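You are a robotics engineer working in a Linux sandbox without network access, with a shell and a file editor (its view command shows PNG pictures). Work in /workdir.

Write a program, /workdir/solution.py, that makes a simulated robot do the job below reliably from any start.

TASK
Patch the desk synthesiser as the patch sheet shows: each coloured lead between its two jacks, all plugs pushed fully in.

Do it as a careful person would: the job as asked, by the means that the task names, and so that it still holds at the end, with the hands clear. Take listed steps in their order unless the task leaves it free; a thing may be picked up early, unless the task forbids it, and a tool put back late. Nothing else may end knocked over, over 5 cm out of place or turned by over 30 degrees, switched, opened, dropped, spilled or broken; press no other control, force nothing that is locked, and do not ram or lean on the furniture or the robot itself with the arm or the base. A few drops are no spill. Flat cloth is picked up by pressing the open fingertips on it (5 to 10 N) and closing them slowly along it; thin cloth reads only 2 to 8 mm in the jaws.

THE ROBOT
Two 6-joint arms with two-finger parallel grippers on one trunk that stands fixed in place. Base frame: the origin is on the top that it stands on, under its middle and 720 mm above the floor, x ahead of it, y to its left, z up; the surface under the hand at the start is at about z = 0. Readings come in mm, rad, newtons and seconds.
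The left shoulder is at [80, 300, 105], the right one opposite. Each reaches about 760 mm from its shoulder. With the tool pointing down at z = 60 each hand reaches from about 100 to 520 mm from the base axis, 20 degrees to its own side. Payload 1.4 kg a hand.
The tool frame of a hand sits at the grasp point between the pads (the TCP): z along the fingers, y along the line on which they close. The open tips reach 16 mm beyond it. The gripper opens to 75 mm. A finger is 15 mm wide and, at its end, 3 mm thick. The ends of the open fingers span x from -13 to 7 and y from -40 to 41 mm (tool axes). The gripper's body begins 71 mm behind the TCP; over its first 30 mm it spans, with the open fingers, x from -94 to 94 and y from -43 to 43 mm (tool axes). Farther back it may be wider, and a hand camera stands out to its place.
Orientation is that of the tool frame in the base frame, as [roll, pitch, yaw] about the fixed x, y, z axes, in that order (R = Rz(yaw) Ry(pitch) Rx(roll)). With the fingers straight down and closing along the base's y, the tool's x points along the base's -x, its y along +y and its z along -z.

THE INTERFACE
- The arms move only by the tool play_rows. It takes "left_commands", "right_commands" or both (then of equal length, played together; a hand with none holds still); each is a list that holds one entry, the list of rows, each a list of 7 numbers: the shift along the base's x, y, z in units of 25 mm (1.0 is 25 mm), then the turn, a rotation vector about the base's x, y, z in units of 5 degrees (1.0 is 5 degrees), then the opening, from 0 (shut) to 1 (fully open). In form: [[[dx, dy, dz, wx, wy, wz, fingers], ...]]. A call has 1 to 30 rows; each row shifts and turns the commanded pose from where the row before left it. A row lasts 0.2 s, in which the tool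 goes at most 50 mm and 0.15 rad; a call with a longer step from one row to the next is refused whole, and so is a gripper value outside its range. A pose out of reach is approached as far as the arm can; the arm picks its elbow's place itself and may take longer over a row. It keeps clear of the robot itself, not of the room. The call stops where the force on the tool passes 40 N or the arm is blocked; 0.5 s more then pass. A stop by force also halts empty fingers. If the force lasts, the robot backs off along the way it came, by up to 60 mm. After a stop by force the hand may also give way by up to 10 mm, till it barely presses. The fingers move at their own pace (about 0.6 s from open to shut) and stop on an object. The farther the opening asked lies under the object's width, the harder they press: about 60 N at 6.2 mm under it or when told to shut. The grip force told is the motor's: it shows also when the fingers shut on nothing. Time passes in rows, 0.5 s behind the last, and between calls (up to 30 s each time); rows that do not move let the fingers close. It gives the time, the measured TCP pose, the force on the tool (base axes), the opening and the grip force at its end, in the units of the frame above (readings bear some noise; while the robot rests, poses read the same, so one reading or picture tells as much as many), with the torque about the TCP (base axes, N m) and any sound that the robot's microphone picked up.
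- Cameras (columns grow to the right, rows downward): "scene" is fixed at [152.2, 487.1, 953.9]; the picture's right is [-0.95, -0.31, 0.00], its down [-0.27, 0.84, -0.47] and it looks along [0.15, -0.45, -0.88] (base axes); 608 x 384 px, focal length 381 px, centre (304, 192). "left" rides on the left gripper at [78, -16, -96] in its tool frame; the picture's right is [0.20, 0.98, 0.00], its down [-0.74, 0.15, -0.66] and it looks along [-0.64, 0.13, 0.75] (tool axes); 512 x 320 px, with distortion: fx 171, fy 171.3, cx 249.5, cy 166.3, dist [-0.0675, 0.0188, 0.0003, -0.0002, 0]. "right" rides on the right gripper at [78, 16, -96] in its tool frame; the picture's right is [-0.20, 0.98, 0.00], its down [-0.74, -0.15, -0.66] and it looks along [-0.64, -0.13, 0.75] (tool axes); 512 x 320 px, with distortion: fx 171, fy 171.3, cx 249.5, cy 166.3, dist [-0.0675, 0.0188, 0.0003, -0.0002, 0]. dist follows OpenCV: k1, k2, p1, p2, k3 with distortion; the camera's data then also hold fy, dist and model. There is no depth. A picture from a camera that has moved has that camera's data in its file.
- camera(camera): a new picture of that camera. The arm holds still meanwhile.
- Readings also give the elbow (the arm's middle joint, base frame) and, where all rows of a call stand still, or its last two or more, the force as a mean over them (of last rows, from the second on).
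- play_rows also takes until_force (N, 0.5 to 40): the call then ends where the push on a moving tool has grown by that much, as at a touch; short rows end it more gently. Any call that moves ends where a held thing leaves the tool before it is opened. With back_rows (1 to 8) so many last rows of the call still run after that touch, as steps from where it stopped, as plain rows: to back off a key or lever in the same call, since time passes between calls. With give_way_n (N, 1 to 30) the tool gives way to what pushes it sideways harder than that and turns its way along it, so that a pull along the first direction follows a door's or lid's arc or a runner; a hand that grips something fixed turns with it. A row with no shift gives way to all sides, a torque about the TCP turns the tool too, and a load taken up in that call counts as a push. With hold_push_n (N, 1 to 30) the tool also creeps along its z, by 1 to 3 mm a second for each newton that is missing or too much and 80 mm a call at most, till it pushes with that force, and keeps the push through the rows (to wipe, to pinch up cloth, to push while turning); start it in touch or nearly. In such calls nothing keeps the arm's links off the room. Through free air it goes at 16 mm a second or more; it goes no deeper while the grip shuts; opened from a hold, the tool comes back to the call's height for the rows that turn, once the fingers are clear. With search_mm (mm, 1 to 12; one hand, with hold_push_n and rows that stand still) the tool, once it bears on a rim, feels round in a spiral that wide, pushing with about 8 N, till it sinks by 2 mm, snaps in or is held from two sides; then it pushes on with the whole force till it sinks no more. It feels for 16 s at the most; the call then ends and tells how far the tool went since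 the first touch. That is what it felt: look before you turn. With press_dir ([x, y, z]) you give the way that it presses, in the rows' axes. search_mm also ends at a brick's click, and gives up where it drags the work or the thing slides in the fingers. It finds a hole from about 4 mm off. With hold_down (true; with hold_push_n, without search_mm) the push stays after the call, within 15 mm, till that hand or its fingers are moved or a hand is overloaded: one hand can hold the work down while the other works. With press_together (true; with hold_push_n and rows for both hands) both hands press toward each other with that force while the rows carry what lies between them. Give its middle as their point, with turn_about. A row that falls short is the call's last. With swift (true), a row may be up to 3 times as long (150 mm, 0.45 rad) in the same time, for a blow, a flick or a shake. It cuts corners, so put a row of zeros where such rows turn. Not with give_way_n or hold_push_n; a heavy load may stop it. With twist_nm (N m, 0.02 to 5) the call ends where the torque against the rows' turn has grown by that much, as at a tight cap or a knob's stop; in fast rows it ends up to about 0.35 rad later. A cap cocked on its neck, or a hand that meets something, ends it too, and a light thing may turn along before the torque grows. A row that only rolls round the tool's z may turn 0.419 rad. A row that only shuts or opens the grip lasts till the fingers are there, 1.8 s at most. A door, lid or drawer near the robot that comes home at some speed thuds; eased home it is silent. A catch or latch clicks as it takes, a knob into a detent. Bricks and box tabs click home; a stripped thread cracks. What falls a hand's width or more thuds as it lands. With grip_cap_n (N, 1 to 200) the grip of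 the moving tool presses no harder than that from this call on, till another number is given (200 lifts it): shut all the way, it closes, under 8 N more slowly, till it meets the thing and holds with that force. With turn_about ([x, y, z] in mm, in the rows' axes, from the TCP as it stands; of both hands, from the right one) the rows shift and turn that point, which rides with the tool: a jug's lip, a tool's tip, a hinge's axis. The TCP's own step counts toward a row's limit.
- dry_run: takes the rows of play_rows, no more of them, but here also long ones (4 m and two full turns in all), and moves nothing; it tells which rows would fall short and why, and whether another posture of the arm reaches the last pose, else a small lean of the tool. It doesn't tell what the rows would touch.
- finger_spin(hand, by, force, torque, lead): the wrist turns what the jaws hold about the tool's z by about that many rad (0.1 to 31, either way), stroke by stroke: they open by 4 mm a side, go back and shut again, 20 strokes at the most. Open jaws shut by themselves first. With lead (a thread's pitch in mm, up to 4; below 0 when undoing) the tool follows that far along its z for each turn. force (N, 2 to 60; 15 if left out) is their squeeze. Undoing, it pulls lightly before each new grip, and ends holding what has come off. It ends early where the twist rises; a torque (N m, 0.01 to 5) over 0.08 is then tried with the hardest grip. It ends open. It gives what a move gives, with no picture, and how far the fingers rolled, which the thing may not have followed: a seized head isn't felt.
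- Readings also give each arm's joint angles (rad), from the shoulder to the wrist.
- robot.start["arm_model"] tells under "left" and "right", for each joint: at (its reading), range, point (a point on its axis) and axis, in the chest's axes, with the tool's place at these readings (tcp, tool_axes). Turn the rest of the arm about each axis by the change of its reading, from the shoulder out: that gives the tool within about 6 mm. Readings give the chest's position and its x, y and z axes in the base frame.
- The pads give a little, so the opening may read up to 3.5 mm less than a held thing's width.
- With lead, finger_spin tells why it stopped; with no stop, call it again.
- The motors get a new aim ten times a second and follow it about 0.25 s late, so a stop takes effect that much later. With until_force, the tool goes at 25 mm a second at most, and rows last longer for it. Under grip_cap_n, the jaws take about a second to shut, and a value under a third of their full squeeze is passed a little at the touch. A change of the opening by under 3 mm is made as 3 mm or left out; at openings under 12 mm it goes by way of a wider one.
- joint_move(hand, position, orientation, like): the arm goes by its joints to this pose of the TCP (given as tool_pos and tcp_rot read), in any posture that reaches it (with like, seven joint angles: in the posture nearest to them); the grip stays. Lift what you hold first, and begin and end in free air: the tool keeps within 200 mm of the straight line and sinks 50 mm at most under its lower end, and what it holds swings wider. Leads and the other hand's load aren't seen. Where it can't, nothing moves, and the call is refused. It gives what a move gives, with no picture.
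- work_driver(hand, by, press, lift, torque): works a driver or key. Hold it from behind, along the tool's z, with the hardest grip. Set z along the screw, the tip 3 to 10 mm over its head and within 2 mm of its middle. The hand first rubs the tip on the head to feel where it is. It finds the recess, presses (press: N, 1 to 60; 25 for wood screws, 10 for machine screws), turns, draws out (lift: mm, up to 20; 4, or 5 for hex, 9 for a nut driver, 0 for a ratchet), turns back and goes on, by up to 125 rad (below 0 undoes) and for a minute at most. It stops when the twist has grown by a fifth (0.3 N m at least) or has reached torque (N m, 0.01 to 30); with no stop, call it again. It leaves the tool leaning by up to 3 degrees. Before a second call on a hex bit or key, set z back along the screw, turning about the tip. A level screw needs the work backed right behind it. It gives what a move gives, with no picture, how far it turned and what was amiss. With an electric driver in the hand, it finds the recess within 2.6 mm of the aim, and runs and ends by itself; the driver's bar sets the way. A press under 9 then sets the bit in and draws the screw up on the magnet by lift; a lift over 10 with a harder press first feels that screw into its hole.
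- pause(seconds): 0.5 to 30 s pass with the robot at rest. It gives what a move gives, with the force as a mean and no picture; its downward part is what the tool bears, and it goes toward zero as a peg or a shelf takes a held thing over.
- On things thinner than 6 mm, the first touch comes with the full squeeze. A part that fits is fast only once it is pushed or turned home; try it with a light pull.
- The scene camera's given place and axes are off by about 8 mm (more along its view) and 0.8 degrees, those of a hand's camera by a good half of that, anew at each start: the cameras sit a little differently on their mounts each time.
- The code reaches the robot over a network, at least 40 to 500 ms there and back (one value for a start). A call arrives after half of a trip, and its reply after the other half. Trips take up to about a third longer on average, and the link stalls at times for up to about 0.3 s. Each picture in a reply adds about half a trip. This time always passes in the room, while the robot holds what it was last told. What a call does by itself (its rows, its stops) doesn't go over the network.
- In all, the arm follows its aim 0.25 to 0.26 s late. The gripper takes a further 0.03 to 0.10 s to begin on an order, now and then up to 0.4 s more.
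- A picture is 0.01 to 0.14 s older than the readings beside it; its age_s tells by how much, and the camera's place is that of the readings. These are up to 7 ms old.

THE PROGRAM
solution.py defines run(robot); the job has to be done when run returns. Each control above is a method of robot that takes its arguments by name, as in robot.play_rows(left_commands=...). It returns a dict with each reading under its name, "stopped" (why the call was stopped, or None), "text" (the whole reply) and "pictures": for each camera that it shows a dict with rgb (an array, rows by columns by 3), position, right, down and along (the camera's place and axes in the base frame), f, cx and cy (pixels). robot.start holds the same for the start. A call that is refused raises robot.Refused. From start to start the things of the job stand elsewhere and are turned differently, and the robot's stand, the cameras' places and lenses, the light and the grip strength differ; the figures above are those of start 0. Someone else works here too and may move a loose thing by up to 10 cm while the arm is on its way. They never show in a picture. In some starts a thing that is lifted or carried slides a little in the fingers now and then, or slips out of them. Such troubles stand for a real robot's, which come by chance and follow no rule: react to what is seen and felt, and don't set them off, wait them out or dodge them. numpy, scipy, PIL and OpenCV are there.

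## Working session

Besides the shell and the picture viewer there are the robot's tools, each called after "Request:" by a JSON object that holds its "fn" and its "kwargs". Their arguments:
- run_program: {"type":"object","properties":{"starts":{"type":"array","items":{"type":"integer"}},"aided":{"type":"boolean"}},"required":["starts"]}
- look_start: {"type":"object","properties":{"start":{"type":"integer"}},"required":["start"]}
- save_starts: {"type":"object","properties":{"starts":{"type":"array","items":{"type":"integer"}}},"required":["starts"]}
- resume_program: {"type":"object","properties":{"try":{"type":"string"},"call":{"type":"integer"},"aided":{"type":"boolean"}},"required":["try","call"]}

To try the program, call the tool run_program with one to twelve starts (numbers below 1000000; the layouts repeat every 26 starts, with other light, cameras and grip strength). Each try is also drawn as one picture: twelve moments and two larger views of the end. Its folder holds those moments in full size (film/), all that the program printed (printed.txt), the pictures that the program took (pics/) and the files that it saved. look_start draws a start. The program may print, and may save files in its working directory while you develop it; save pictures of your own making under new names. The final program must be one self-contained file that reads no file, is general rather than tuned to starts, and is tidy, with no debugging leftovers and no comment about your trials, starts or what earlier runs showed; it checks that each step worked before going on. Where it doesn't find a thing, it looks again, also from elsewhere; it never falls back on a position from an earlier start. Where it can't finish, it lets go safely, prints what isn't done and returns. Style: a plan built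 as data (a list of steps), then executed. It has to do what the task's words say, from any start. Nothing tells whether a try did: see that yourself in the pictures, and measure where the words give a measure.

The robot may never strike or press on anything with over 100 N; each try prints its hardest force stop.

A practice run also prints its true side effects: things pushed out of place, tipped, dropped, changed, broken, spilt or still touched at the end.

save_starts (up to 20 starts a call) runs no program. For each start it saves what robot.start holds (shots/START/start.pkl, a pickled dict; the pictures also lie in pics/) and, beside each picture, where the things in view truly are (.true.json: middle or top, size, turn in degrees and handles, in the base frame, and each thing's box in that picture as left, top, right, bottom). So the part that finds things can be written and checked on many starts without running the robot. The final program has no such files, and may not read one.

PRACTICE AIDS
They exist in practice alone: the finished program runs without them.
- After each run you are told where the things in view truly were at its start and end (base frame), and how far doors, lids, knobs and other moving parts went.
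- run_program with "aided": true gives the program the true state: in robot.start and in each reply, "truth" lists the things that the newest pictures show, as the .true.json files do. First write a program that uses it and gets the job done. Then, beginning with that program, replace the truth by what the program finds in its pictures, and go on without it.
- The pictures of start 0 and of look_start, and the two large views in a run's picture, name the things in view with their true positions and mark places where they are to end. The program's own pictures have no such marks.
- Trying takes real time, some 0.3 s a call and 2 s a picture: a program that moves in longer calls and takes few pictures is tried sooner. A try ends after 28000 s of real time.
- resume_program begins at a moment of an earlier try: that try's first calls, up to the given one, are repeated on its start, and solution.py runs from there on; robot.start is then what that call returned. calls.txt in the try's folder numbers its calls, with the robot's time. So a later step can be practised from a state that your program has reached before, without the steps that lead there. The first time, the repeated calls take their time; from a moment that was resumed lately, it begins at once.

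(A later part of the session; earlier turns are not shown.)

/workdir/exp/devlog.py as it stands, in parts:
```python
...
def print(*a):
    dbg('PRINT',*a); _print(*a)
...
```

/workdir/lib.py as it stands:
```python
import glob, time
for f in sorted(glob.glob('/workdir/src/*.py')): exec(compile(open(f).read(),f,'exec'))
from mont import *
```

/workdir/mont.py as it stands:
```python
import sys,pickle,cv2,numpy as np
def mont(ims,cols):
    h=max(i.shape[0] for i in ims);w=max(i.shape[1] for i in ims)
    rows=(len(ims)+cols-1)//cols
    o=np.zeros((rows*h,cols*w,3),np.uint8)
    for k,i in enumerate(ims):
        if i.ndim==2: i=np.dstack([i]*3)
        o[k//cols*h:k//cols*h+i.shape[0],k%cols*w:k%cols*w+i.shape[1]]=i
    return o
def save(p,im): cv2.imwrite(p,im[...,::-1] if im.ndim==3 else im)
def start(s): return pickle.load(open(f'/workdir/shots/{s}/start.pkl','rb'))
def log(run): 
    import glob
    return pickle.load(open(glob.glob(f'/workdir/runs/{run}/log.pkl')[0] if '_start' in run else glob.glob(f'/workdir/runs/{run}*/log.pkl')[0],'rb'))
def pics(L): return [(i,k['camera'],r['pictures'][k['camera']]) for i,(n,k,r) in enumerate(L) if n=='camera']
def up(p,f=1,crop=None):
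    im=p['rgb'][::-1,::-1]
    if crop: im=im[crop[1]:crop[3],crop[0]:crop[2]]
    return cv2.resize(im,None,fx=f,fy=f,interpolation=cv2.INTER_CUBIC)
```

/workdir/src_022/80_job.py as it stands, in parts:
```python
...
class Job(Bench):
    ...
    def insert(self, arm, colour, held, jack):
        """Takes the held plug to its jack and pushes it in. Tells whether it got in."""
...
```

View /workdir/runs/022_start49/film.png

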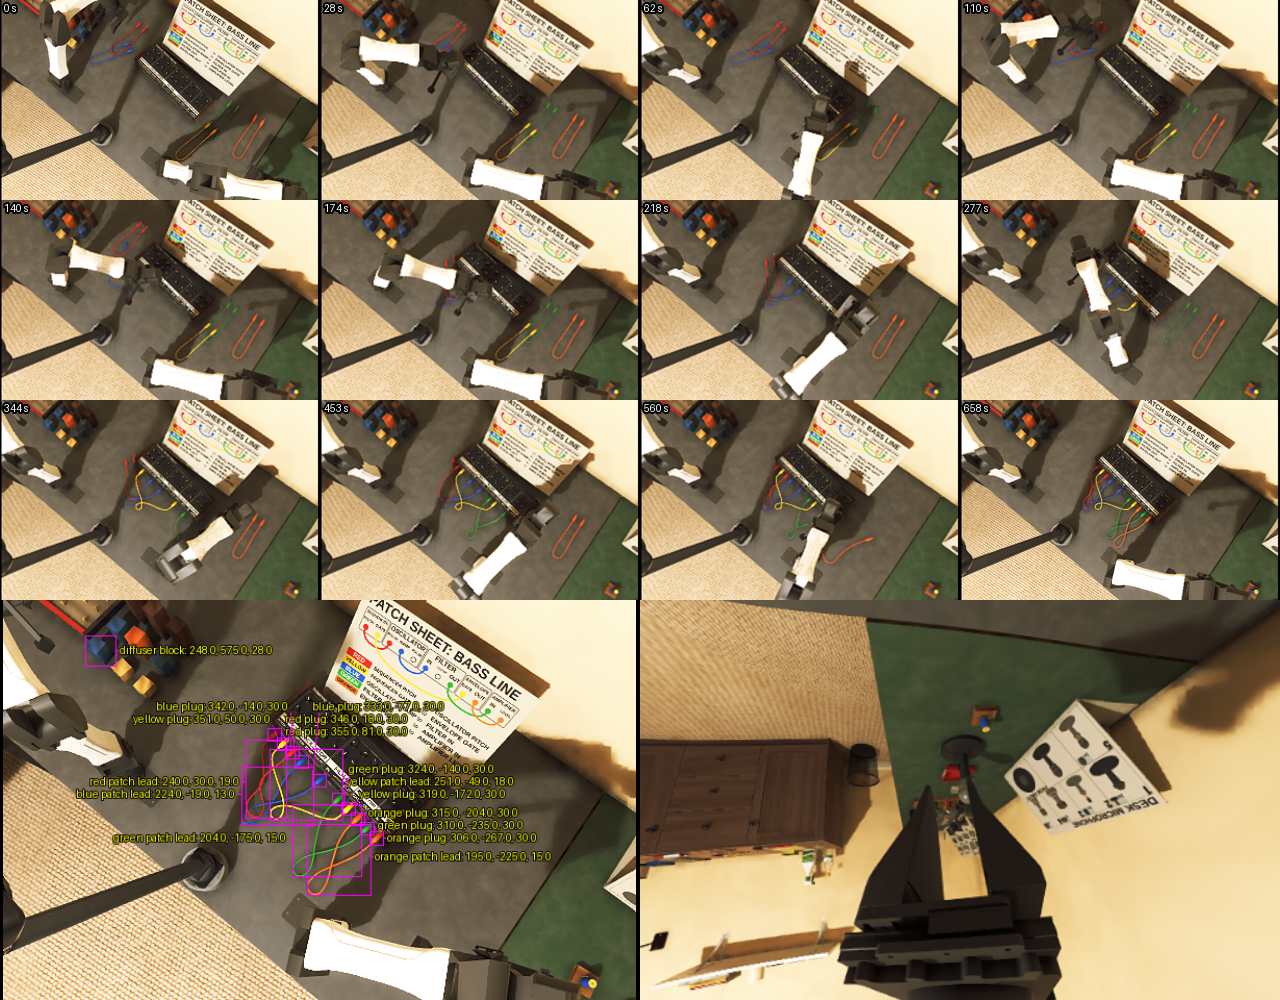

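```bash
cd /workdir && awk '{i=substr($1,2)+0; if(i>=170&&i<=192) print}' runs/022_start58/dbg.txt | cut -c1-200; cat > tmp/q.py <<'E'
import sys; sys.path.insert(0,'/workdir')
from lib import *
L=log('022_start58')
for i in range(177,190):
    n,k,r=L[i]
    if n!='camera':
        rows=np.array(k['left_commands'][0]) if 'left_commands' in k else np.zeros((1,7))
        print(i,n,len(rows),np.round(rows[:,:3].sum(0)*25,1),rows[-1,6].round(2),r['left_tool_pos'],r['left_wrist_force'],r['left_opening'],r['stopped'])
    else: print(i,n)
L=log('022_start49')
last=None
for i,(n,k,r) in enumerate(L):
    for t in r.get('truth') or []:
        if t['name']=='yellow plug' and t['centre'][1]>0 and t['centre'][2]>28 and t['centre'][2]<32:
            s=(t['centre'],t['yaw'],t['tilt'])
            if s!=last: print(i,s,t.get('size'))
            last=s
E
python3 tmp/q.py
```

```text
[170] press [13.  0.] [13.21  0.32  0.31] [-1.6  0.1  0.5] 
[173] seating 3 [0.62 0.22] 0.92
[173] STEP blue lead into FILTER IN
[175] left sees
[177] left sees b0.96/0.00+0(329,348,49)
[177] take blue [329.4  348.03] 49.65 left (False, 28, -24, 0, 28.0) 1.53 5
[179] left sees b0.94/0.00+0(328,345,49)
[182] touch 0.25 [-6.   1.1 12.3]
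[182] down [ 0.09 -0.08  0.27] 0.25
[184] PRINT blue lead into FILTER IN: the left arm was stopped: stopped in row 1 (left hand): the force on the tool passed its limit at 40 N (the readings are from after the stop); the commanded pose 
[184] STEP blue lead into FILTER IN
[186] take blue [328.76 345.56] 49.11 left (False, 21, -24, 0, 28.0) 4.28 5
[188] left sees b0.93/0.00+0(328,346,48)
[191] touch 0.46 [-4.6  0.8 11.7]
[191] down [-0.14 -0.35  0.54] 0.46
177 camera
178 play_rows 12 [ 30.  -57.9 -62.1] 0.37 [330.8, 348.0, 80.8] [0.5, 0.5, 0.4] 28.1 None
179 camera
180 play_rows 8 [ -2.1  -2.  -43. ] 0.37 [329.0, 346.7, 38.7] [-0.4, 0.1, 0.6] 28.1 None
181 play_rows 5 [ -0.4  -0.7 -14.1] 0.37 [328.8, 346.0, 25.4] [-0.3, 1.0, 1.0] 28.1 None
182 play_rows 4 [-0.1 -0.  -7.1] 0.37 [328.7, 346.0, 24.9] [-6.0, 1.1, 12.3] 28.1 None
183 play_rows 2 [0. 0. 0.] 0.23 [328.9, 346.5, 23.5] [0.1, -0.1, 0.3] 17.1 stopped in row 1 (left hand): the force on the tool passed its limit at 40 N (the readings are from after the stop); the commanded pose is now the measured one
184 pause 1 [0. 0. 0.] 0.0 [328.9, 346.4, 23.5] [-1.1, 0.2, -0.2] 17.1 None
185 play_rows 2 [0. 0. 0.] 0.32 [331.0, 345.1, 24.9] [-0.2, 0.9, 1.3] 24.1 None
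186 play_rows 5 [ 3.  -1.2 85.7] 0.32 [330.3, 345.0, 105.7] [-0.1, 0.7, -2.0] 24.1 None
187 play_rows 5 [ -2.2   0.4 -26.3] 0.37 [330.0, 345.7, 84.3] [-0.3, -0.1, 0.8] 28.1 None
188 camera
189 play_rows 8 [ -3.    0.4 -47.2] 0.37 [327.1, 346.0, 36.4] [0.0, 0.3, 1.5] 28.1 None
144 ([324.0, 51.0, 30.0], -99.0, 90) [12.0, 12.0, 51.0]
146 ([326.0, 55.0, 29.0], -105.0, 90) [12.0, 12.0, 51.0]
147 ([331.0, 52.0, 30.0], -107.0, 90) [12.0, 12.0, 51.0]
148 ([350.0, 50.0, 30.0], -109.0, 91) [12.0, 12.0, 51.0]
149 ([350.0, 49.0, 30.0], -91.0, 90) [12.0, 12.0, 51.0]
163 ([350.0, 49.0, 30.0], -92.0, 90) [12.0, 12.0, 51.0]
165 ([350.0, 49.0, 30.0], -93.0, 90) [12.0, 12.0, 51.0]
166 ([350.0, 49.0, 30.0], -94.0, 90) [12.0, 12.0, 51.0]
170 ([350.0, 49.0, 30.0], -96.0, 90) [12.0, 12.0, 51.0]
172 ([350.0, 49.0, 30.0], -97.0, 90) [12.0, 12.0, 51.0]
185 ([350.0, 49.0, 30.0], -98.0, 90) [12.0, 12.0, 51.0]
187 ([350.0, 49.0, 30.0], -99.0, 90) [12.0, 12.0, 51.0]
192 ([350.0, 49.0, 30.0], -100.0, 90) [12.0, 12.0, 51.0]
193 ([350.0, 49.0, 30.0], -101.0, 90) [12.0, 12.0, 51.0]
197 ([350.0, 49.0, 30.0], -102.0, 90) [12.0, 12.0, 51.0]
221 ([350.0, 49.0, 30.0], -103.0, 90) [12.0, 12.0, 51.0]
225 ([350.0, 50.0, 30.0], -104.0, 90) [12.0, 12.0, 51.0]
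226 ([350.0, 50.0, 30.0], -105.0, 90) [12.0, 12.0, 51.0]
242 ([350.0, 50.0, 30.0], -106.0, 90) [12.0, 12.0, 51.0]
259 ([350.0, 50.0, 30.0], -107.0, 90) [12.0, 12.0, 51.0]
265 ([350.0, 50.0, 30.0], -108.0, 90) [12.0, 12.0, 51.0]
268 ([350.0, 50.0, 30.0], -109.0, 90) [12.0, 12.0, 51.0]
269 ([350.0, 50.0, 30.0], -110.0, 90) [12.0, 12.0, 51.0]
270 ([350.0, 50.0, 30.0], -111.0, 90) [12.0, 12.0, 51.0]
271 ([350.0, 50.0, 30.0], -112.0, 90) [12.0, 12.0, 51.0]
290 ([350.0, 50.0, 30.0], -113.0, 90) [12.0, 12.0, 51.0]
294 ([350.0, 50.0, 30.0], -115.0, 90) [12.0, 12.0, 51.0]
295 ([350.0, 50.0, 30.0], -116.0, 90) [12.0, 12.0, 51.0]
308 ([350.0, 50.0, 30.0], -117.0, 90) [12.0, 12.0, 51.0]
309 ([350.0, 50.0, 30.0], -118.0, 90) [12.0, 12.0, 51.0]
314 ([350.0, 50.0, 30.0], -119.0, 90) [12.0, 12.0, 51.0]
317 ([350.0, 50.0, 30.0], -120.0, 90) [12.0, 12.0, 51.0]
322 ([350.0, 50.0, 30.0], -121.0, 90) [12.0, 12.0, 51.0]
324 ([350.0, 50.0, 30.0], -122.0, 90) [12.0, 12.0, 51.0]
326 ([351.0, 50.0, 30.0], -123.0, 90) [12.0, 12.0, 51.0]
327 ([351.0, 50.0, 30.0], -124.0, 90) [12.0, 12.0, 51.0]
328 ([351.0, 50.0, 30.0], -125.0, 90) [12.0, 12.0, 51.0]
```

```bash
cd /workdir && ls runs | tr '\n' ' '; cat exp/plates.py; cat exp/layouts.py; python3 exp/layouts.py 2>&1 | tail -30
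```

```text
002_start1 004_start2 005_start2 006_start0 006_start13 006_start4 006_start8 007_start2 008_start2 009_start2 010_start18 010_start5 011_start18 011_start24 011_start9 012_start2 013_start0 014_start2 014_start24 014_start7 015_start3 016_start3 017_start1 017_start10 017_start12 017_start18 017_start21 017_start22 017_start23 017_start24 017_start5 017_start6 017_start7 017_start9 018_start1 018_start10 018_start11 018_start12 018_start14 018_start15 018_start16 018_start21 018_start22 018_start24 018_start7 018_start9 019_start7 020_start0 020_start10 020_start13 020_start16 020_start17 020_start19 020_start20 020_start22 020_start25 020_start4 020_start7 020_start8 021_start28 021_start31 021_start33 021_start34 021_start36 021_start38 021_start44 021_start46 021_start48 021_start49 021_start50 021_start51 022_start31 022_start34 022_start36 022_start49 022_start50 022_start51 022_start52 022_start53 022_start55 022_start56 022_start58 022_start61 import sys,re,glob; sys.path.insert(0,'/workdir')
from lib import *
ims=[]
col={'red':(255,0,0),'yellow':(200,200,0),'blue':(0,0,255),'green':(0,160,0),'orange':(255,128,0)}
for d in sorted(sum([glob.glob(f'/workdir/runs/{a}*') for a in sys.argv[1:]],[])):
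    run=d.split('/')[-1]
    if 'is patched' not in open(d+'/printed.txt').read(): continue
    L=log(run); last={}
    for n,k,r in L:
        for t in r.get('truth') or []:
            if 'lead' in t['name'] or 'synth' in t['name']: last[t['name']]=t
    im=np.full((200,380,3),255,np.uint8); P=lambda x,y:(int(190-y*.4),int(195-x*.4))
    for n,t in last.items():
        if 'lead' in n: cv2.polylines(im,[np.array([P(*p[:2]) for p in t['corners']])],True,col[n.split()[0]],1)
    for s in (1,-1): cv2.rectangle(im,P(45,s*200),P(115,s*400),(0,0,0))
    cv2.circle(im,P(0,0),18,(0,0,0))
    cv2.putText(im,run,(5,15),0,.5,(0,0,0)); ims.append(im)
save('tmp/a.png',mont(ims,4))
import sys; sys.path.insert(0,'/workdir')
from lib import *
import json,glob
def things(s):
    T={}
    for f in glob.glob(f'/workdir/shots/{s}/pics/*.true.json'):
        for t in json.load(open(f))['things']: T[(t['name'],tuple(t.get('centre',t.get('top',[0]))))]=t
    return list(T.values())
if __name__=='__main__':
  ims=[]
  col={'red':(255,0,0),'yellow':(200,200,0),'blue':(0,0,255),'green':(0,160,0),'orange':(255,128,0)}
  names=set()
  for s in range(26):
    im=np.full((230,380,3),255,np.uint8)
    P=lambda x,y:(int(190-y*.3),int(225-x*.3))
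    for t in things(s):
        names.add(t['name'])
        c=t['centre'];n=t['name']
        if 'plug' in n:
            a=np.radians(t['yaw']+90);d=np.array([np.cos(a),np.sin(a)])*25
            cv2.line(im,P(*(c[:2]-d)),P(*(c[:2]+d*.5)),col[n.split()[0]],3)
        elif 'lead' in n: cv2.polylines(im,[np.array([P(*p[:2]) for p in t['corners']])],True,col[n.split()[0]],1)
        elif 'size' in t:
            a=np.radians(t['yaw']);u=np.array([np.cos(a),np.sin(a)])*t['size'][0]/2;v=np.array([-np.sin(a),np.cos(a)])*t['size'][1]/2
            cv2.polylines(im,[np.array([P(*(c[:2]+i*u+j*v)) for i,j in((1,1),(1,-1),(-1,-1),(-1,1))])],True,(0,0,0),1)
        if s in(1,2) and 'sheet' in n: print(t)
    cv2.circle(im,P(80,300),10,(0,0,0));cv2.circle(im,P(80,-300),10,(0,0,0));cv2.putText(im,str(s),(5,220),0,.6,(0,0,0))
    ims.append(im)
  save('tmp/a.png',mont(ims,4)); print(names)
{'green patch lead', 'orange patch lead', 'desk synthesiser', 'green plug', 'blue patch lead', 'new capsule', 'diffuser block', 'orange plug', 'yellow plug', 'red plug', 'blue plug', 'yellow patch lead', 'red patch lead'}
```

```bash
cd /workdir && python3 exp/plates.py 018 020 021 022; ls runs/018_start7 runs/018_start7/film; tail -5 runs/018_start7/printed.txt; ls runs/020_start7/film
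```

```text
runs/018_start7:
calls.txt
dbg.txt
film
film.png
log.pkl
pics
printed.txt
solution.py

runs/018_start7/film:
00_0s.png
01_44s.png
02_98s.png
03_155s.png
04_219s.png
05_308s.png
06_475s.png
07_658s.png
08_859s.png
09_1009s.png
10_1181s.png
11_1311s.png
red lead into OSCILLATOR PITCH: no red plug was found that a hand can take
red lead into OSCILLATOR PITCH: no red plug was found that a hand can take
red lead into OSCILLATOR PITCH: no red plug was found that a hand can take
Not done: red lead into OSCILLATOR PITCH
calls 631 real 2713 s cpu 124
00_0s.png
01_52s.png
02_103s.png
03_166s.png
04_270s.png
05_417s.png
06_574s.png
07_787s.png
08_968s.png
09_1197s.png
10_1398s.png
11_1703s.png
```

View /workdir/tmp/a.png

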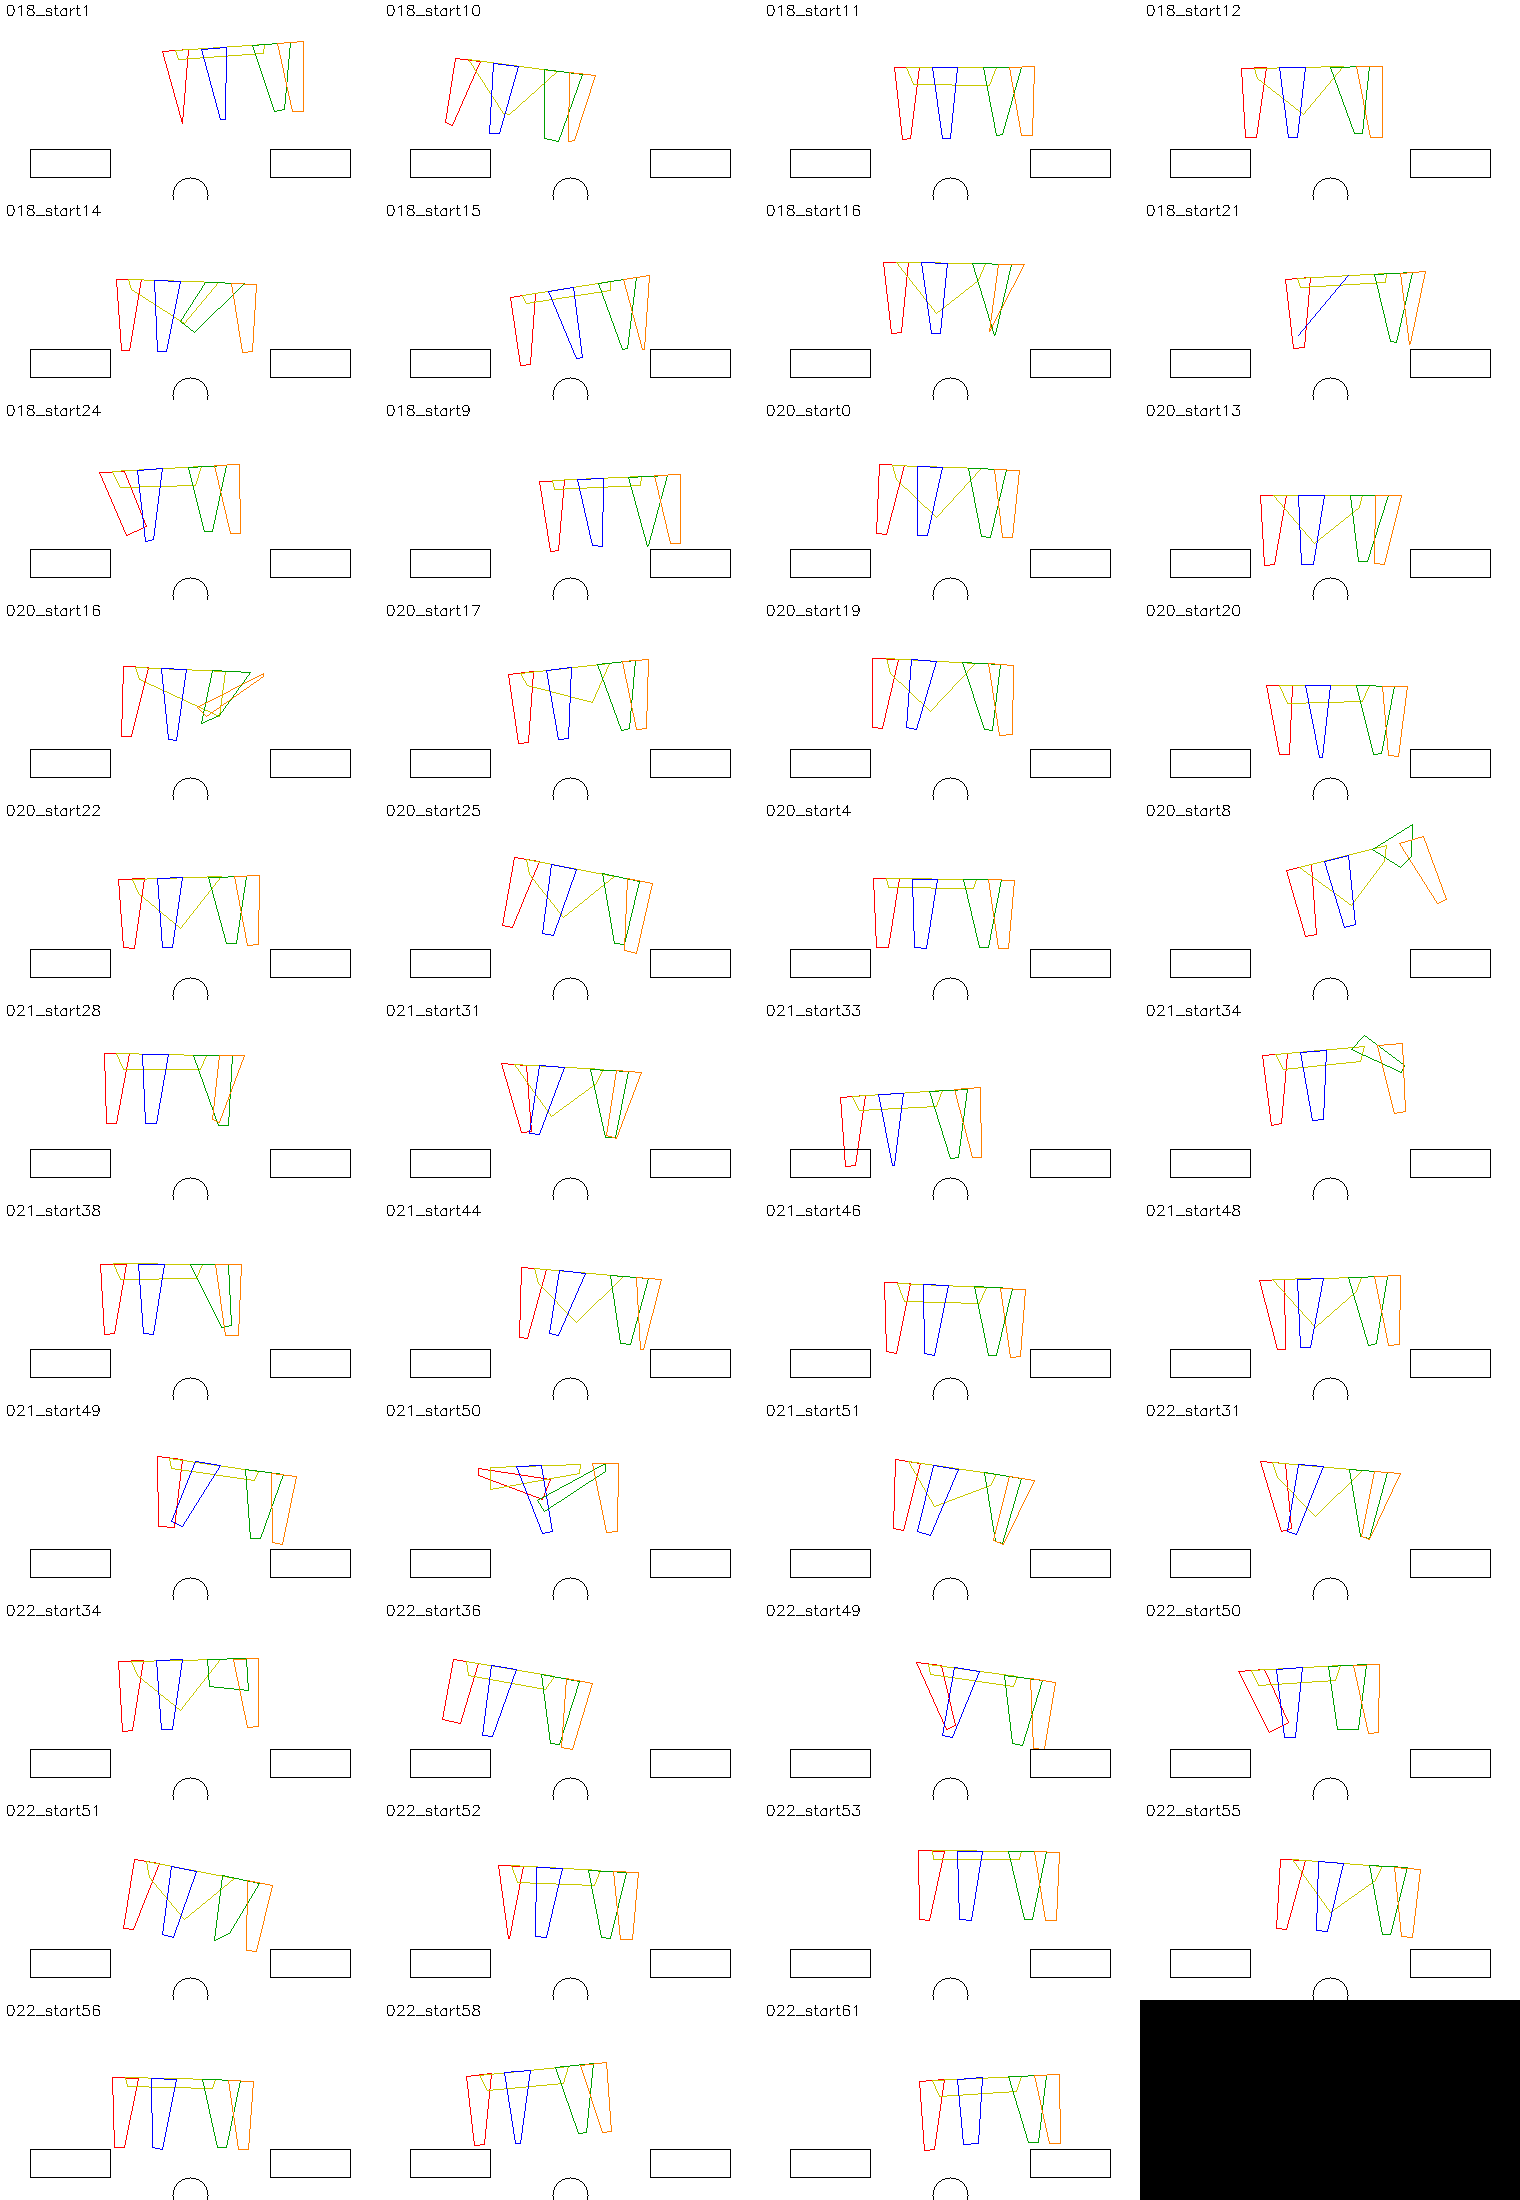

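View /workdir/runs/018_start7/film.png

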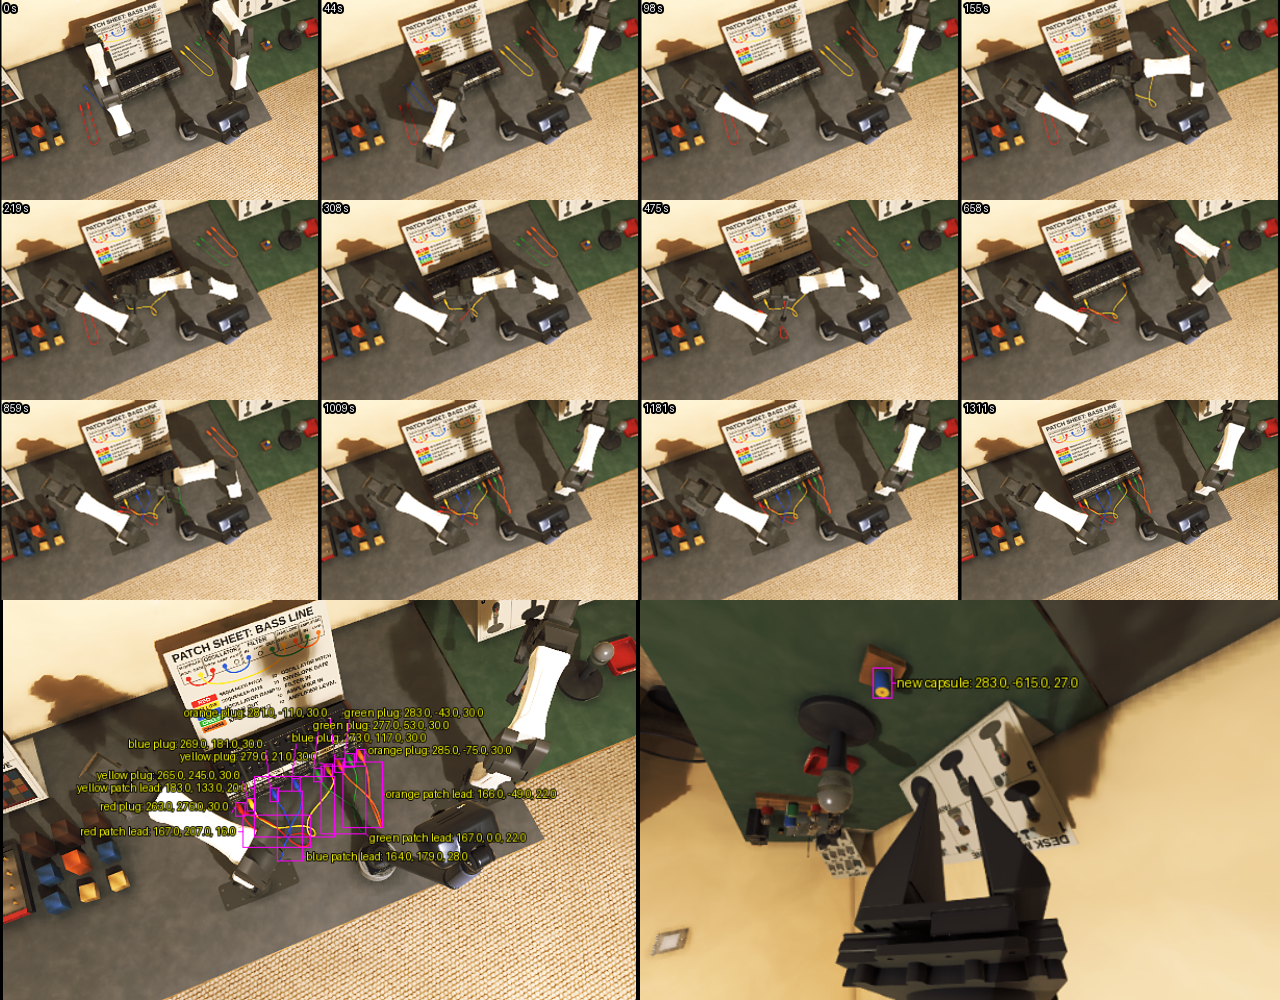

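```bash
cd /workdir && cat src/10_geometry.py src/20_panel.py src/30_fingers.py src/45_sheet.py src/50_chain.py
```

```text
# ---------------------------------------------------------------- geometry

def pose(rotation=None, position=(0, 0, 0)):
    """A rigid placement as a 4 x 4 matrix."""
    matrix = np.eye(4)
    if rotation is not None:
        matrix[:3, :3] = rotation
    matrix[:3, 3] = position
    return matrix


def nudge(twist):
    """The placement of a shift (mm) and a rotation vector (rad)."""
    return pose(cv2.Rodrigues(np.array(twist[3:], float))[0], twist[:3])


def twist_of(matrix):
    return np.r_[matrix[:3, 3], Rotation.from_matrix(matrix[:3, :3]).as_rotvec()]


def turn_between(first, second):
    """The rotation vector, in the outer frame, that turns one placement into the other."""
    return cv2.Rodrigues(second[:3, :3] @ first[:3, :3].T)[0].ravel()


def inverse(matrix):
    return pose(matrix[:3, :3].T, -matrix[:3, :3].T @ matrix[:3, 3])


def carry(matrix, points):
    return np.asarray(points, float) @ matrix[:3, :3].T + matrix[:3, 3]


def unit(vector):
    return np.asarray(vector, float) / np.linalg.norm(vector, axis=-1, keepdims=True)


def apart(first, second):
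    return float(np.linalg.norm(first[:3, 3] - second[:3, 3]))


def about_z(degrees):
    return Rotation.from_euler("z", degrees, degrees=True).as_matrix()


def wrap(degrees):
    return (degrees + 180) % 360 - 180


def heading_of(direction):
    return math.degrees(math.atan2(direction[1], direction[0]))


def hand_axes(heading, lean, roll=0):
    """Tool axes: fingers down, their tips leaning toward the heading, rolled about it (degrees)."""
    turn = Rotation.from_euler("ZXY", [heading, roll, -lean], degrees=True)
    return turn.as_matrix() @ np.diag([-1.0, 1.0, -1.0])


def hand_pose(x, y, z, heading, lean, roll=0):
    return pose(hand_axes(heading, lean, roll), (x, y, z))


def moved(matrix, shift):
    return pose(None, shift) @ matrix


def at_height(matrix, z):
    return moved(matrix, (0, 0, z - matrix[2, 3]))


def on_desk(matrix):
    return pose(about_z(heading_of(matrix[:3, 0])), (*matrix[:2, 3], 0))


class View:
    """A picture with its lens. Points are given in the camera's own frame."""

    def __init__(self, picture):
        self.rgb = np.ascontiguousarray(picture["rgb"], np.uint8)
        self.size = np.array(self.rgb.shape[1::-1])
        self.focal = np.array([picture["f"], picture.get("fy", picture["f"])], float)
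        self.centre = np.array([picture["cx"], picture["cy"]], float)
        self.dist = np.array(picture.get("dist", np.zeros(5)), float)
        axes = np.column_stack([picture["right"], picture["down"], picture["along"]])
        self.told = pose(Rotation.from_matrix(axes).as_matrix(), picture["position"])
        self.log_grey = np.log(cv2.cvtColor(self.rgb, cv2.COLOR_RGB2GRAY).astype(np.float32) + 8)

    def project(self, points):
        depth = np.maximum(points[..., 2], 1.0)
        x, y = np.clip(points[..., 0] / depth, -4, 4), np.clip(points[..., 1] / depth, -4, 4)
        k1, k2, p1, p2, k3 = self.dist
        r = x * x + y * y
        gain = 1 + r * (k1 + r * (k2 + r * k3))
        bent = np.stack([x * gain + 2 * p1 * x * y + p2 * (r + 2 * x * x),
                         y * gain + p1 * (r + 2 * y * y) + 2 * p2 * x * y], -1)
        return bent * self.focal + self.centre

    def rays(self, pixels):
        lens = np.array([[self.focal[0], 0, self.centre[0]], [0, self.focal[1], self.centre[1]], [0, 0, 1]])
        flat = cv2.undistortPointsIter(np.asarray(pixels, float).reshape(-1, 1, 2), lens, self.dist, None, None,
                                       (cv2.TERM_CRITERIA_COUNT, 20, 0)).reshape(-1, 2)
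        return unit(np.column_stack([flat, np.ones(len(flat))]))

    def inside(self, pixels, margin=1):
        return np.all((pixels >= margin) & (pixels <= self.size - 1 - margin), -1)

    def sample(self, image, points):
        """The image's values at a grid of points, and which of the points it shows."""
        pixels = self.project(points).astype(np.float32)
        values = cv2.remap(image, pixels, None, cv2.INTER_LINEAR, borderMode=cv2.BORDER_REPLICATE)
        return values, self.inside(pixels) & (points[..., 2] > 1)


def blur(image, sigma):
    return cv2.GaussianBlur(image, (0, 0), sigma)


def ramp(values, low, high):
    return np.clip((values - low) / (high - low), 0, 1)
# ---------------------------------------------------------------- the front panel and the sheet's diagram of it
# Frame of either print: origin under the middle of the row of jacks, x into it, y to the left, z up along it.

JACK_PITCH, JACK_HEIGHT = 32.0, 30.0
CASE_HALF_WIDTH, CASE_DEPTH, CASE_HEIGHT = 212.0, 135.0, 72.0
MODULES = (("SEQUENCER", ("PITCH", "GATE")), ("OSCILLATOR", ("PITCH", "RAMP", "PULSE")),
           ("FILTER", ("IN", "CUTOFF", "OUT")), ("ENVELOPE", ("GATE", "OUT")), ("AMPLIFIER", ("IN", "LEVEL")))
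JACK_NAMES = [f"{module} {label}" for module, labels in MODULES for label in labels]
LABEL_SIZES = {"PITCH": (26, 6.3), "GATE": (26, 7), "RAMP": (26, 6.3), "PULSE": (25.7, 5.7), "IN": (10.5, 7.5),
               "CUTOFF": (26, 4.6), "OUT": (22.5, 7.6), "LEVEL": (26, 6)}
PRINT_HALF_WIDTH = 196

# Heights are counted from the row of jacks, sizes are (width, height), all in mm.
Print = namedtuple("Print", "top ink frame names_at name_sizes ring title")
PANEL = Print(58, 1, (-24.9, 25.9), -17.7, ((54.2, 6.2), (71.2, 8), (38.5, 8), (53.5, 7), (54, 7)), (8.8, 4, 130), None)
SHEET = Print(106, -1, (-12, 41.4), 31.4, ((56, 6.3), (86.4, 9.5), (50, 9.5), (56, 7), (56, 7)), (14, 8, 200),
              ("PATCH SHEET:", 91, 60, (200, 20.5)))

Fit = namedtuple("Fit", "camera support information")


def jack_point(index):
    return np.array([0.0, (5.5 - index) * JACK_PITCH, JACK_HEIGHT])


@lru_cache(None)
def draw_print(kind, cell):
    """The lettering, frames and jack rings, drawn with square cells of the given size (mm)."""
    scale = 8
    canvas = Image.new("L", (2 * PRINT_HALF_WIDTH * scale, kind.top * scale))
    pen = ImageDraw.Draw(canvas)
    font = ImageFont.load_default(96)

    def box(y, z, size):
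        column, row = (PRINT_HALF_WIDTH - y) * scale, (kind.top - JACK_HEIGHT - z) * scale
        return [round(column - size[0] * scale / 2), round(row - size[1] * scale / 2),
                round(column + size[0] * scale / 2) - 1, round(row + size[1] * scale / 2) - 1]

    def write(words, y, z, size):
        letters = Image.new("L", (900, 140))
        ImageDraw.Draw(letters).text((10, 10), words, 255, font, stroke_width=3)
        left, top, right, bottom = box(y, z, size)
        canvas.paste(letters.crop(letters.getbbox()).resize((right - left + 1, bottom - top + 1)), (left, top))

    first = 0
    for (module, labels), name_size in zip(MODULES, kind.name_sizes):
        middle = jack_point(first + (len(labels) - 1) / 2)[1]
        frame_size = len(labels) * JACK_PITCH - 1.8, kind.frame[1] - kind.frame[0]
        pen.rounded_rectangle(box(middle, sum(kind.frame) / 2, frame_size), 12, None, 255, 6)
        write(module, middle, kind.names_at, name_size)
        for index, label in enumerate(labels, first):
            y = jack_point(index)[1]
            write(label, y, 17.3, LABEL_SIZES[label])
            pen.ellipse(box(y, 0, [kind.ring[0]] * 2), kind.ring[2])
            pen.ellipse(box(y, 0, [kind.ring[1]] * 2), 0)
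        first += len(labels)
    if kind.title:
        write(*kind.title)
    size = (round(2 * PRINT_HALF_WIDTH / cell), round(kind.top / cell))
    return cv2.resize(np.asarray(canvas, np.float32) * kind.ink / 255, size, interpolation=cv2.INTER_AREA)


def print_grid(kind, cell, more_y=0, more_z=0):
    """The points that belong to the cells of draw_print, with a margin (mm)."""
    y = np.arange(PRINT_HALF_WIDTH + more_y - cell / 2, -PRINT_HALF_WIDTH - more_y, -cell)
    z = np.arange(kind.top + more_z - cell / 2, -more_z, -cell)
    return np.stack(np.broadcast_arrays(0.0, y[None, :], z[:, None]), -1)


def detail(image, sigma):
    return blur(image, sigma) - blur(image, 2 * sigma + 2)


def slide_print(kind, view, camera, reach_y, reach_z):
    """Slides the print over the picture. Gives the best match and the camera's pose moved to suit it."""
    cell = 2
    seen, shown = view.sample(view.log_grey, carry(inverse(camera), print_grid(kind, cell, reach_y, reach_z)))
    seen = detail(seen, 0.8) * shown
    seen /= np.sqrt(blur(seen * seen, 4)) + 0.04
    scores = cv2.matchTemplate(seen, detail(draw_print(kind, cell), 0.8), cv2.TM_CCOEFF_NORMED)
    _, best, _, (column, row) = cv2.minMaxLoc(scores)
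    return best, pose(None, (0, column * cell - reach_y, row * cell - reach_z)) @ camera


def fit_print(kind, view, camera):
    """Refines the camera's pose in the print's frame by laying the print over the picture.

    Parts that a hand or a lead hides match badly and get no weight. support is the share that matched.
    """
    start = camera
    prior = np.diag(np.repeat([15, 0.06], 3) ** -2.0)
    for sigma in (3.0, 2.0, 1.3, 0.9):
        cell = 2 if sigma > 2.5 else 1
        grid = print_grid(kind, cell)
        model = detail(draw_print(kind, cell), sigma / cell)
        slope_z, slope_y = (-slope / cell for slope in np.gradient(model))
        window = (3 + 1.5 * sigma) / cell
        model_power = blur(model * model, window) + 1e-4
        for _ in range(6):
            local = carry(inverse(camera), grid)
            seen, shown = view.sample(view.log_grey, local)
            seen = detail(seen, sigma / cell)
            shared, power = blur(seen * model, window), blur(seen * seen, window) + 1e-4
            match = shared / np.sqrt(model_power * power)
            gain = shared / model_power
            trust = ramp(match, 0.35, 0.7) ** 2 * (blur(shown.astype(np.float32), 2) > 0.98)
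            sight = grid - camera[:3, 3]
            pixel_area = np.linalg.norm(sight, axis=-1) * local[..., 2] ** 2 / abs(camera[0, 3]) / view.focal[0] ** 2
            weight = trust / (power * (1.05 - match ** 2)) * cell ** 2 / (30 * (sigma ** 2 + pixel_area))
            along = np.stack([-(slope_y * sight[..., 1] + slope_z * sight[..., 2]) / sight[..., 0],
                              slope_y, slope_z], -1) * gain[..., None]
            along = along @ camera[:3, :3]
            jacobian = np.concatenate([along, np.cross(local, along)], -1).reshape(-1, 6)
            weighted = jacobian * weight.reshape(-1, 1)
            information = weighted.T @ jacobian
            pull = weighted.T @ (seen - gain * model).ravel() - prior @ twist_of(inverse(start) @ camera)
            camera = camera @ nudge(np.linalg.solve(information + prior, pull))
    return Fit(camera, float((trust * model_power).sum() / model_power.sum()), information)


def search_print(kind, view, camera, place, reach, turn, tilt, least_support=0.33):
    """Finds a print within reach (mm), turn and tilt (degrees) of the place it is thought at, or gives None."""
    slide = 2 * round(reach / 2) + 10, 2 * round(2 * tilt + reach * abs(place[0, 2]) / 2) + 10

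    def attempt(depth, yaw, roll):
        moved = pose(Rotation.from_euler("xz", [roll, yaw], degrees=True).as_matrix(), (depth, 0, 0))
        return *slide_print(kind, view, moved @ inverse(place) @ camera, *slide), depth, yaw, roll

    def spread(half, step):
        return np.arange(-round(half / step), round(half / step) + 1) * step

    ranked = sorted((attempt(depth, yaw, roll) for depth in spread(reach, 12) for yaw in spread(turn, 4)
                     for roll in spread(tilt, 3)), key=lambda found: -found[0])
    for _, _, depth, yaw, roll in ranked[:4]:
        finer = (attempt(depth + more, yaw + swing, roll + rock)
                 for more in (-5, 0, 5) for swing in (-2, 0, 2) for rock in (-1.5, 0, 1.5))
        fit = fit_print(kind, view, max(finer, key=lambda found: found[0])[1])
        if fit.support > least_support:
            return fit
    return None
# ---------------------------------------------------------------- the fingers in their own camera

FULL_OPENING = 75.0


def fingertip(side, opening):
    """The corner of a finger's end that its camera sees outermost (tool frame)."""
    return np.array([5.5, side * (opening / 2 + 1.4), 15.5])


def find_fingertip(view, mount, side, opening):
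    """The pixel of a fingertip that stands dark against something bright, or None."""
    zoom, reach = 4, 22
    tip = fingertip(side, opening)
    guess, beyond = view.project(carry(inverse(mount), [tip, tip + (0, -side * 1.5, 10)]))
    outward = unit(beyond - guess)
    corner = np.round(guess).astype(int) - reach
    patch = view.rgb[corner[1]:corner[1] + 2 * reach, corner[0]:corner[0] + 2 * reach].max(-1).astype(np.float32)
    dark, bright = np.percentile(patch, (3, 70))
    if bright < 2 * dark + 30:
        return None
    patch = cv2.resize(patch, None, fx=zoom, fy=zoom, interpolation=cv2.INTER_CUBIC)
    labels, _ = ndimage.label(patch < dark + 0.55 * (bright - dark))
    finger = labels == 1 + np.argmax(np.bincount(labels.ravel())[1:])
    pixels = (np.argwhere(finger)[:, ::-1] + 0.5) / zoom - 0.5 + corner
    along = pixels @ outward
    end = pixels[along > along.max() - 2.5].mean(0)
    end += outward * (along.max() - end @ outward)
    return end if np.abs(end - guess).max() < reach - 3 else None
# ---------------------------------------------------------------- the patch sheet

SHEET_LEAN, SHEET_BEHIND, DIAGRAM_UP = 28.0, 190.0, 193.0
UNUSED = "unused"


def usual_sheet(panel):
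    """Where to start looking for the diagram: on a sheet that leans behind the case, facing the robot."""
    lean = Rotation.from_euler("y", SHEET_LEAN, degrees=True).as_matrix()
    return pose(lean, carry(panel, (SHEET_BEHIND, 0, 0))) @ pose(None, (0, 0, DIAGRAM_UP))


def read_diagram(view, camera):
    """For each jack of the diagram the colour of its dot, UNUSED, or None where that isn't clear."""
    rgb = view.rgb.astype(np.float32) + 3
    patch = np.stack(np.broadcast_arrays(0.0, np.arange(-2.0, 3)[:, None], np.arange(-2.0, 3)), -1)
    readings = []
    for index in range(len(JACK_NAMES)):
        samples = [view.sample(rgb, carry(inverse(camera), jack_point(index) + offset + patch * size))
                   for offset, size in (((0, 0, 0), 1), ((0, 10.5, 3), 0.4), ((0, -10.5, 3), 0.4))]
        dot, left, right = (np.median(values, (0, 1)) for values, _ in samples)
        paper = (left + right) / 2
        hue, _, strength = (value.item() for value in hue_and_strength(dot[None, None], paper))
        if not all(shown.all() for _, shown in samples) or abs(math.log(left.sum() / right.sum())) > 1:
            readings.append(None)
        elif strength > 0.33:
            readings.append(next((colour for colour, (low, high) in HUES.items() if low < hue < high), None))
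        else:
            readings.append(UNUSED if strength < 0.15 and dot.sum() > 0.75 * min(left.sum(), right.sum()) else None)
    return readings


def agreed_patch(readings):
    """The two jacks of each colour, once the readings agree on every jack. Else None."""
    jacks = {}
    for index, votes in enumerate(zip(*readings)):
        ranked = Counter(vote for vote in votes if vote).most_common() + [(None, 0)] * 2
        if ranked[0][1] < ranked[1][1] + 2:
            return None
        jacks.setdefault(ranked[0][0], []).append(index)
    jacks.pop(UNUSED, None)
    return jacks if jacks and all(len(pair) == 2 for pair in jacks.values()) else None
# ---------------------------------------------------------------- an arm's joints

JOINT_STIFFNESS = np.array([80e3, 80e3, 80e3, 10e3, 10e3, 10e3])  # N mm per rad


class Chain:
    """The kinematics of one arm."""

    def __init__(self, model, chest):
        self.used = [index for index, (low, high) in enumerate(model["range"]) if high > low]
        self.rest = np.array(model["at"])[self.used]
        self.limits = np.array(model["range"])[self.used].T
        self.points = carry(chest, np.array(model["point"])[self.used])
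        self.axes = unit(np.array(model["axis"])[self.used]) @ chest[:3, :3].T
        self.tool = chest @ pose(Rotation.from_matrix(np.array(model["tool_axes"]).T).as_matrix(), model["tcp"])

    def place(self, joints):
        """The tool's pose, and a point and the direction of each joint's axis."""
        link, points, axes = np.eye(4), [], []
        for point, axis, angle in zip(self.points, self.axes, joints - self.rest):
            points.append(carry(link, point))
            axes.append(link[:3, :3] @ axis)
            turn = cv2.Rodrigues(axis * angle)[0]
            link = link @ pose(turn, point - turn @ point)
        return link @ self.tool, np.array(points), np.array(axes)

    def forward(self, joints):
        return self.place(joints)[0]

    def torques(self, joints, force, at):
        """The joint torques that go with a force through a point (base frame)."""
        _, points, axes = self.place(joints)
        return np.sum(axes * np.cross(at - points, force), 1)

    def weight(self, joints):
        """Roughly the torque (N m) that the links' weight puts on each joint."""
        tool, points, axes = self.place(joints)
        centres = np.array([points[0], (points[1] + points[2]) / 2, (points[2] + points[3]) / 2,
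                            points[4], points[5], carry(tool, (0, 0, -90))])
        masses = np.triu(np.tile([0, 1.4, 1.0, 0.45, 0.4, 0.7], (6, 1)))
        levers = masses @ centres - masses.sum(1)[:, None] * points
        return np.sum(axes * np.cross(levers, (0, 0, -9.81e-3)), 1)

    def solve(self, goal, joints):
        """The joint angles near the given ones that reach the goal, or None."""
        joints = np.array(joints)
        for _ in range(30):
            tool, points, axes = self.place(joints)
            error = np.r_[goal[:3, 3] - tool[:3, 3], 200 * turn_between(tool, goal)]
            if np.abs(error).max() < 0.02:
                return joints
            jacobian = np.vstack([np.cross(axes, tool[:3, 3] - points).T, 200 * axes.T])
            step = np.linalg.solve(jacobian.T @ jacobian + 4 * np.eye(6), jacobian.T @ error)
            joints += step / max(1, np.abs(step).max() / 0.4)
        return None

    def room(self, joints):
        """How far (rad) a posture is from the joints' limits and from a stretched elbow."""
        if joints is None:
            return -1.0
        return min((joints - self.limits[0]).min(), (self.limits[1] - joints).min(), (joints[2] - 0.45) / 2)
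```

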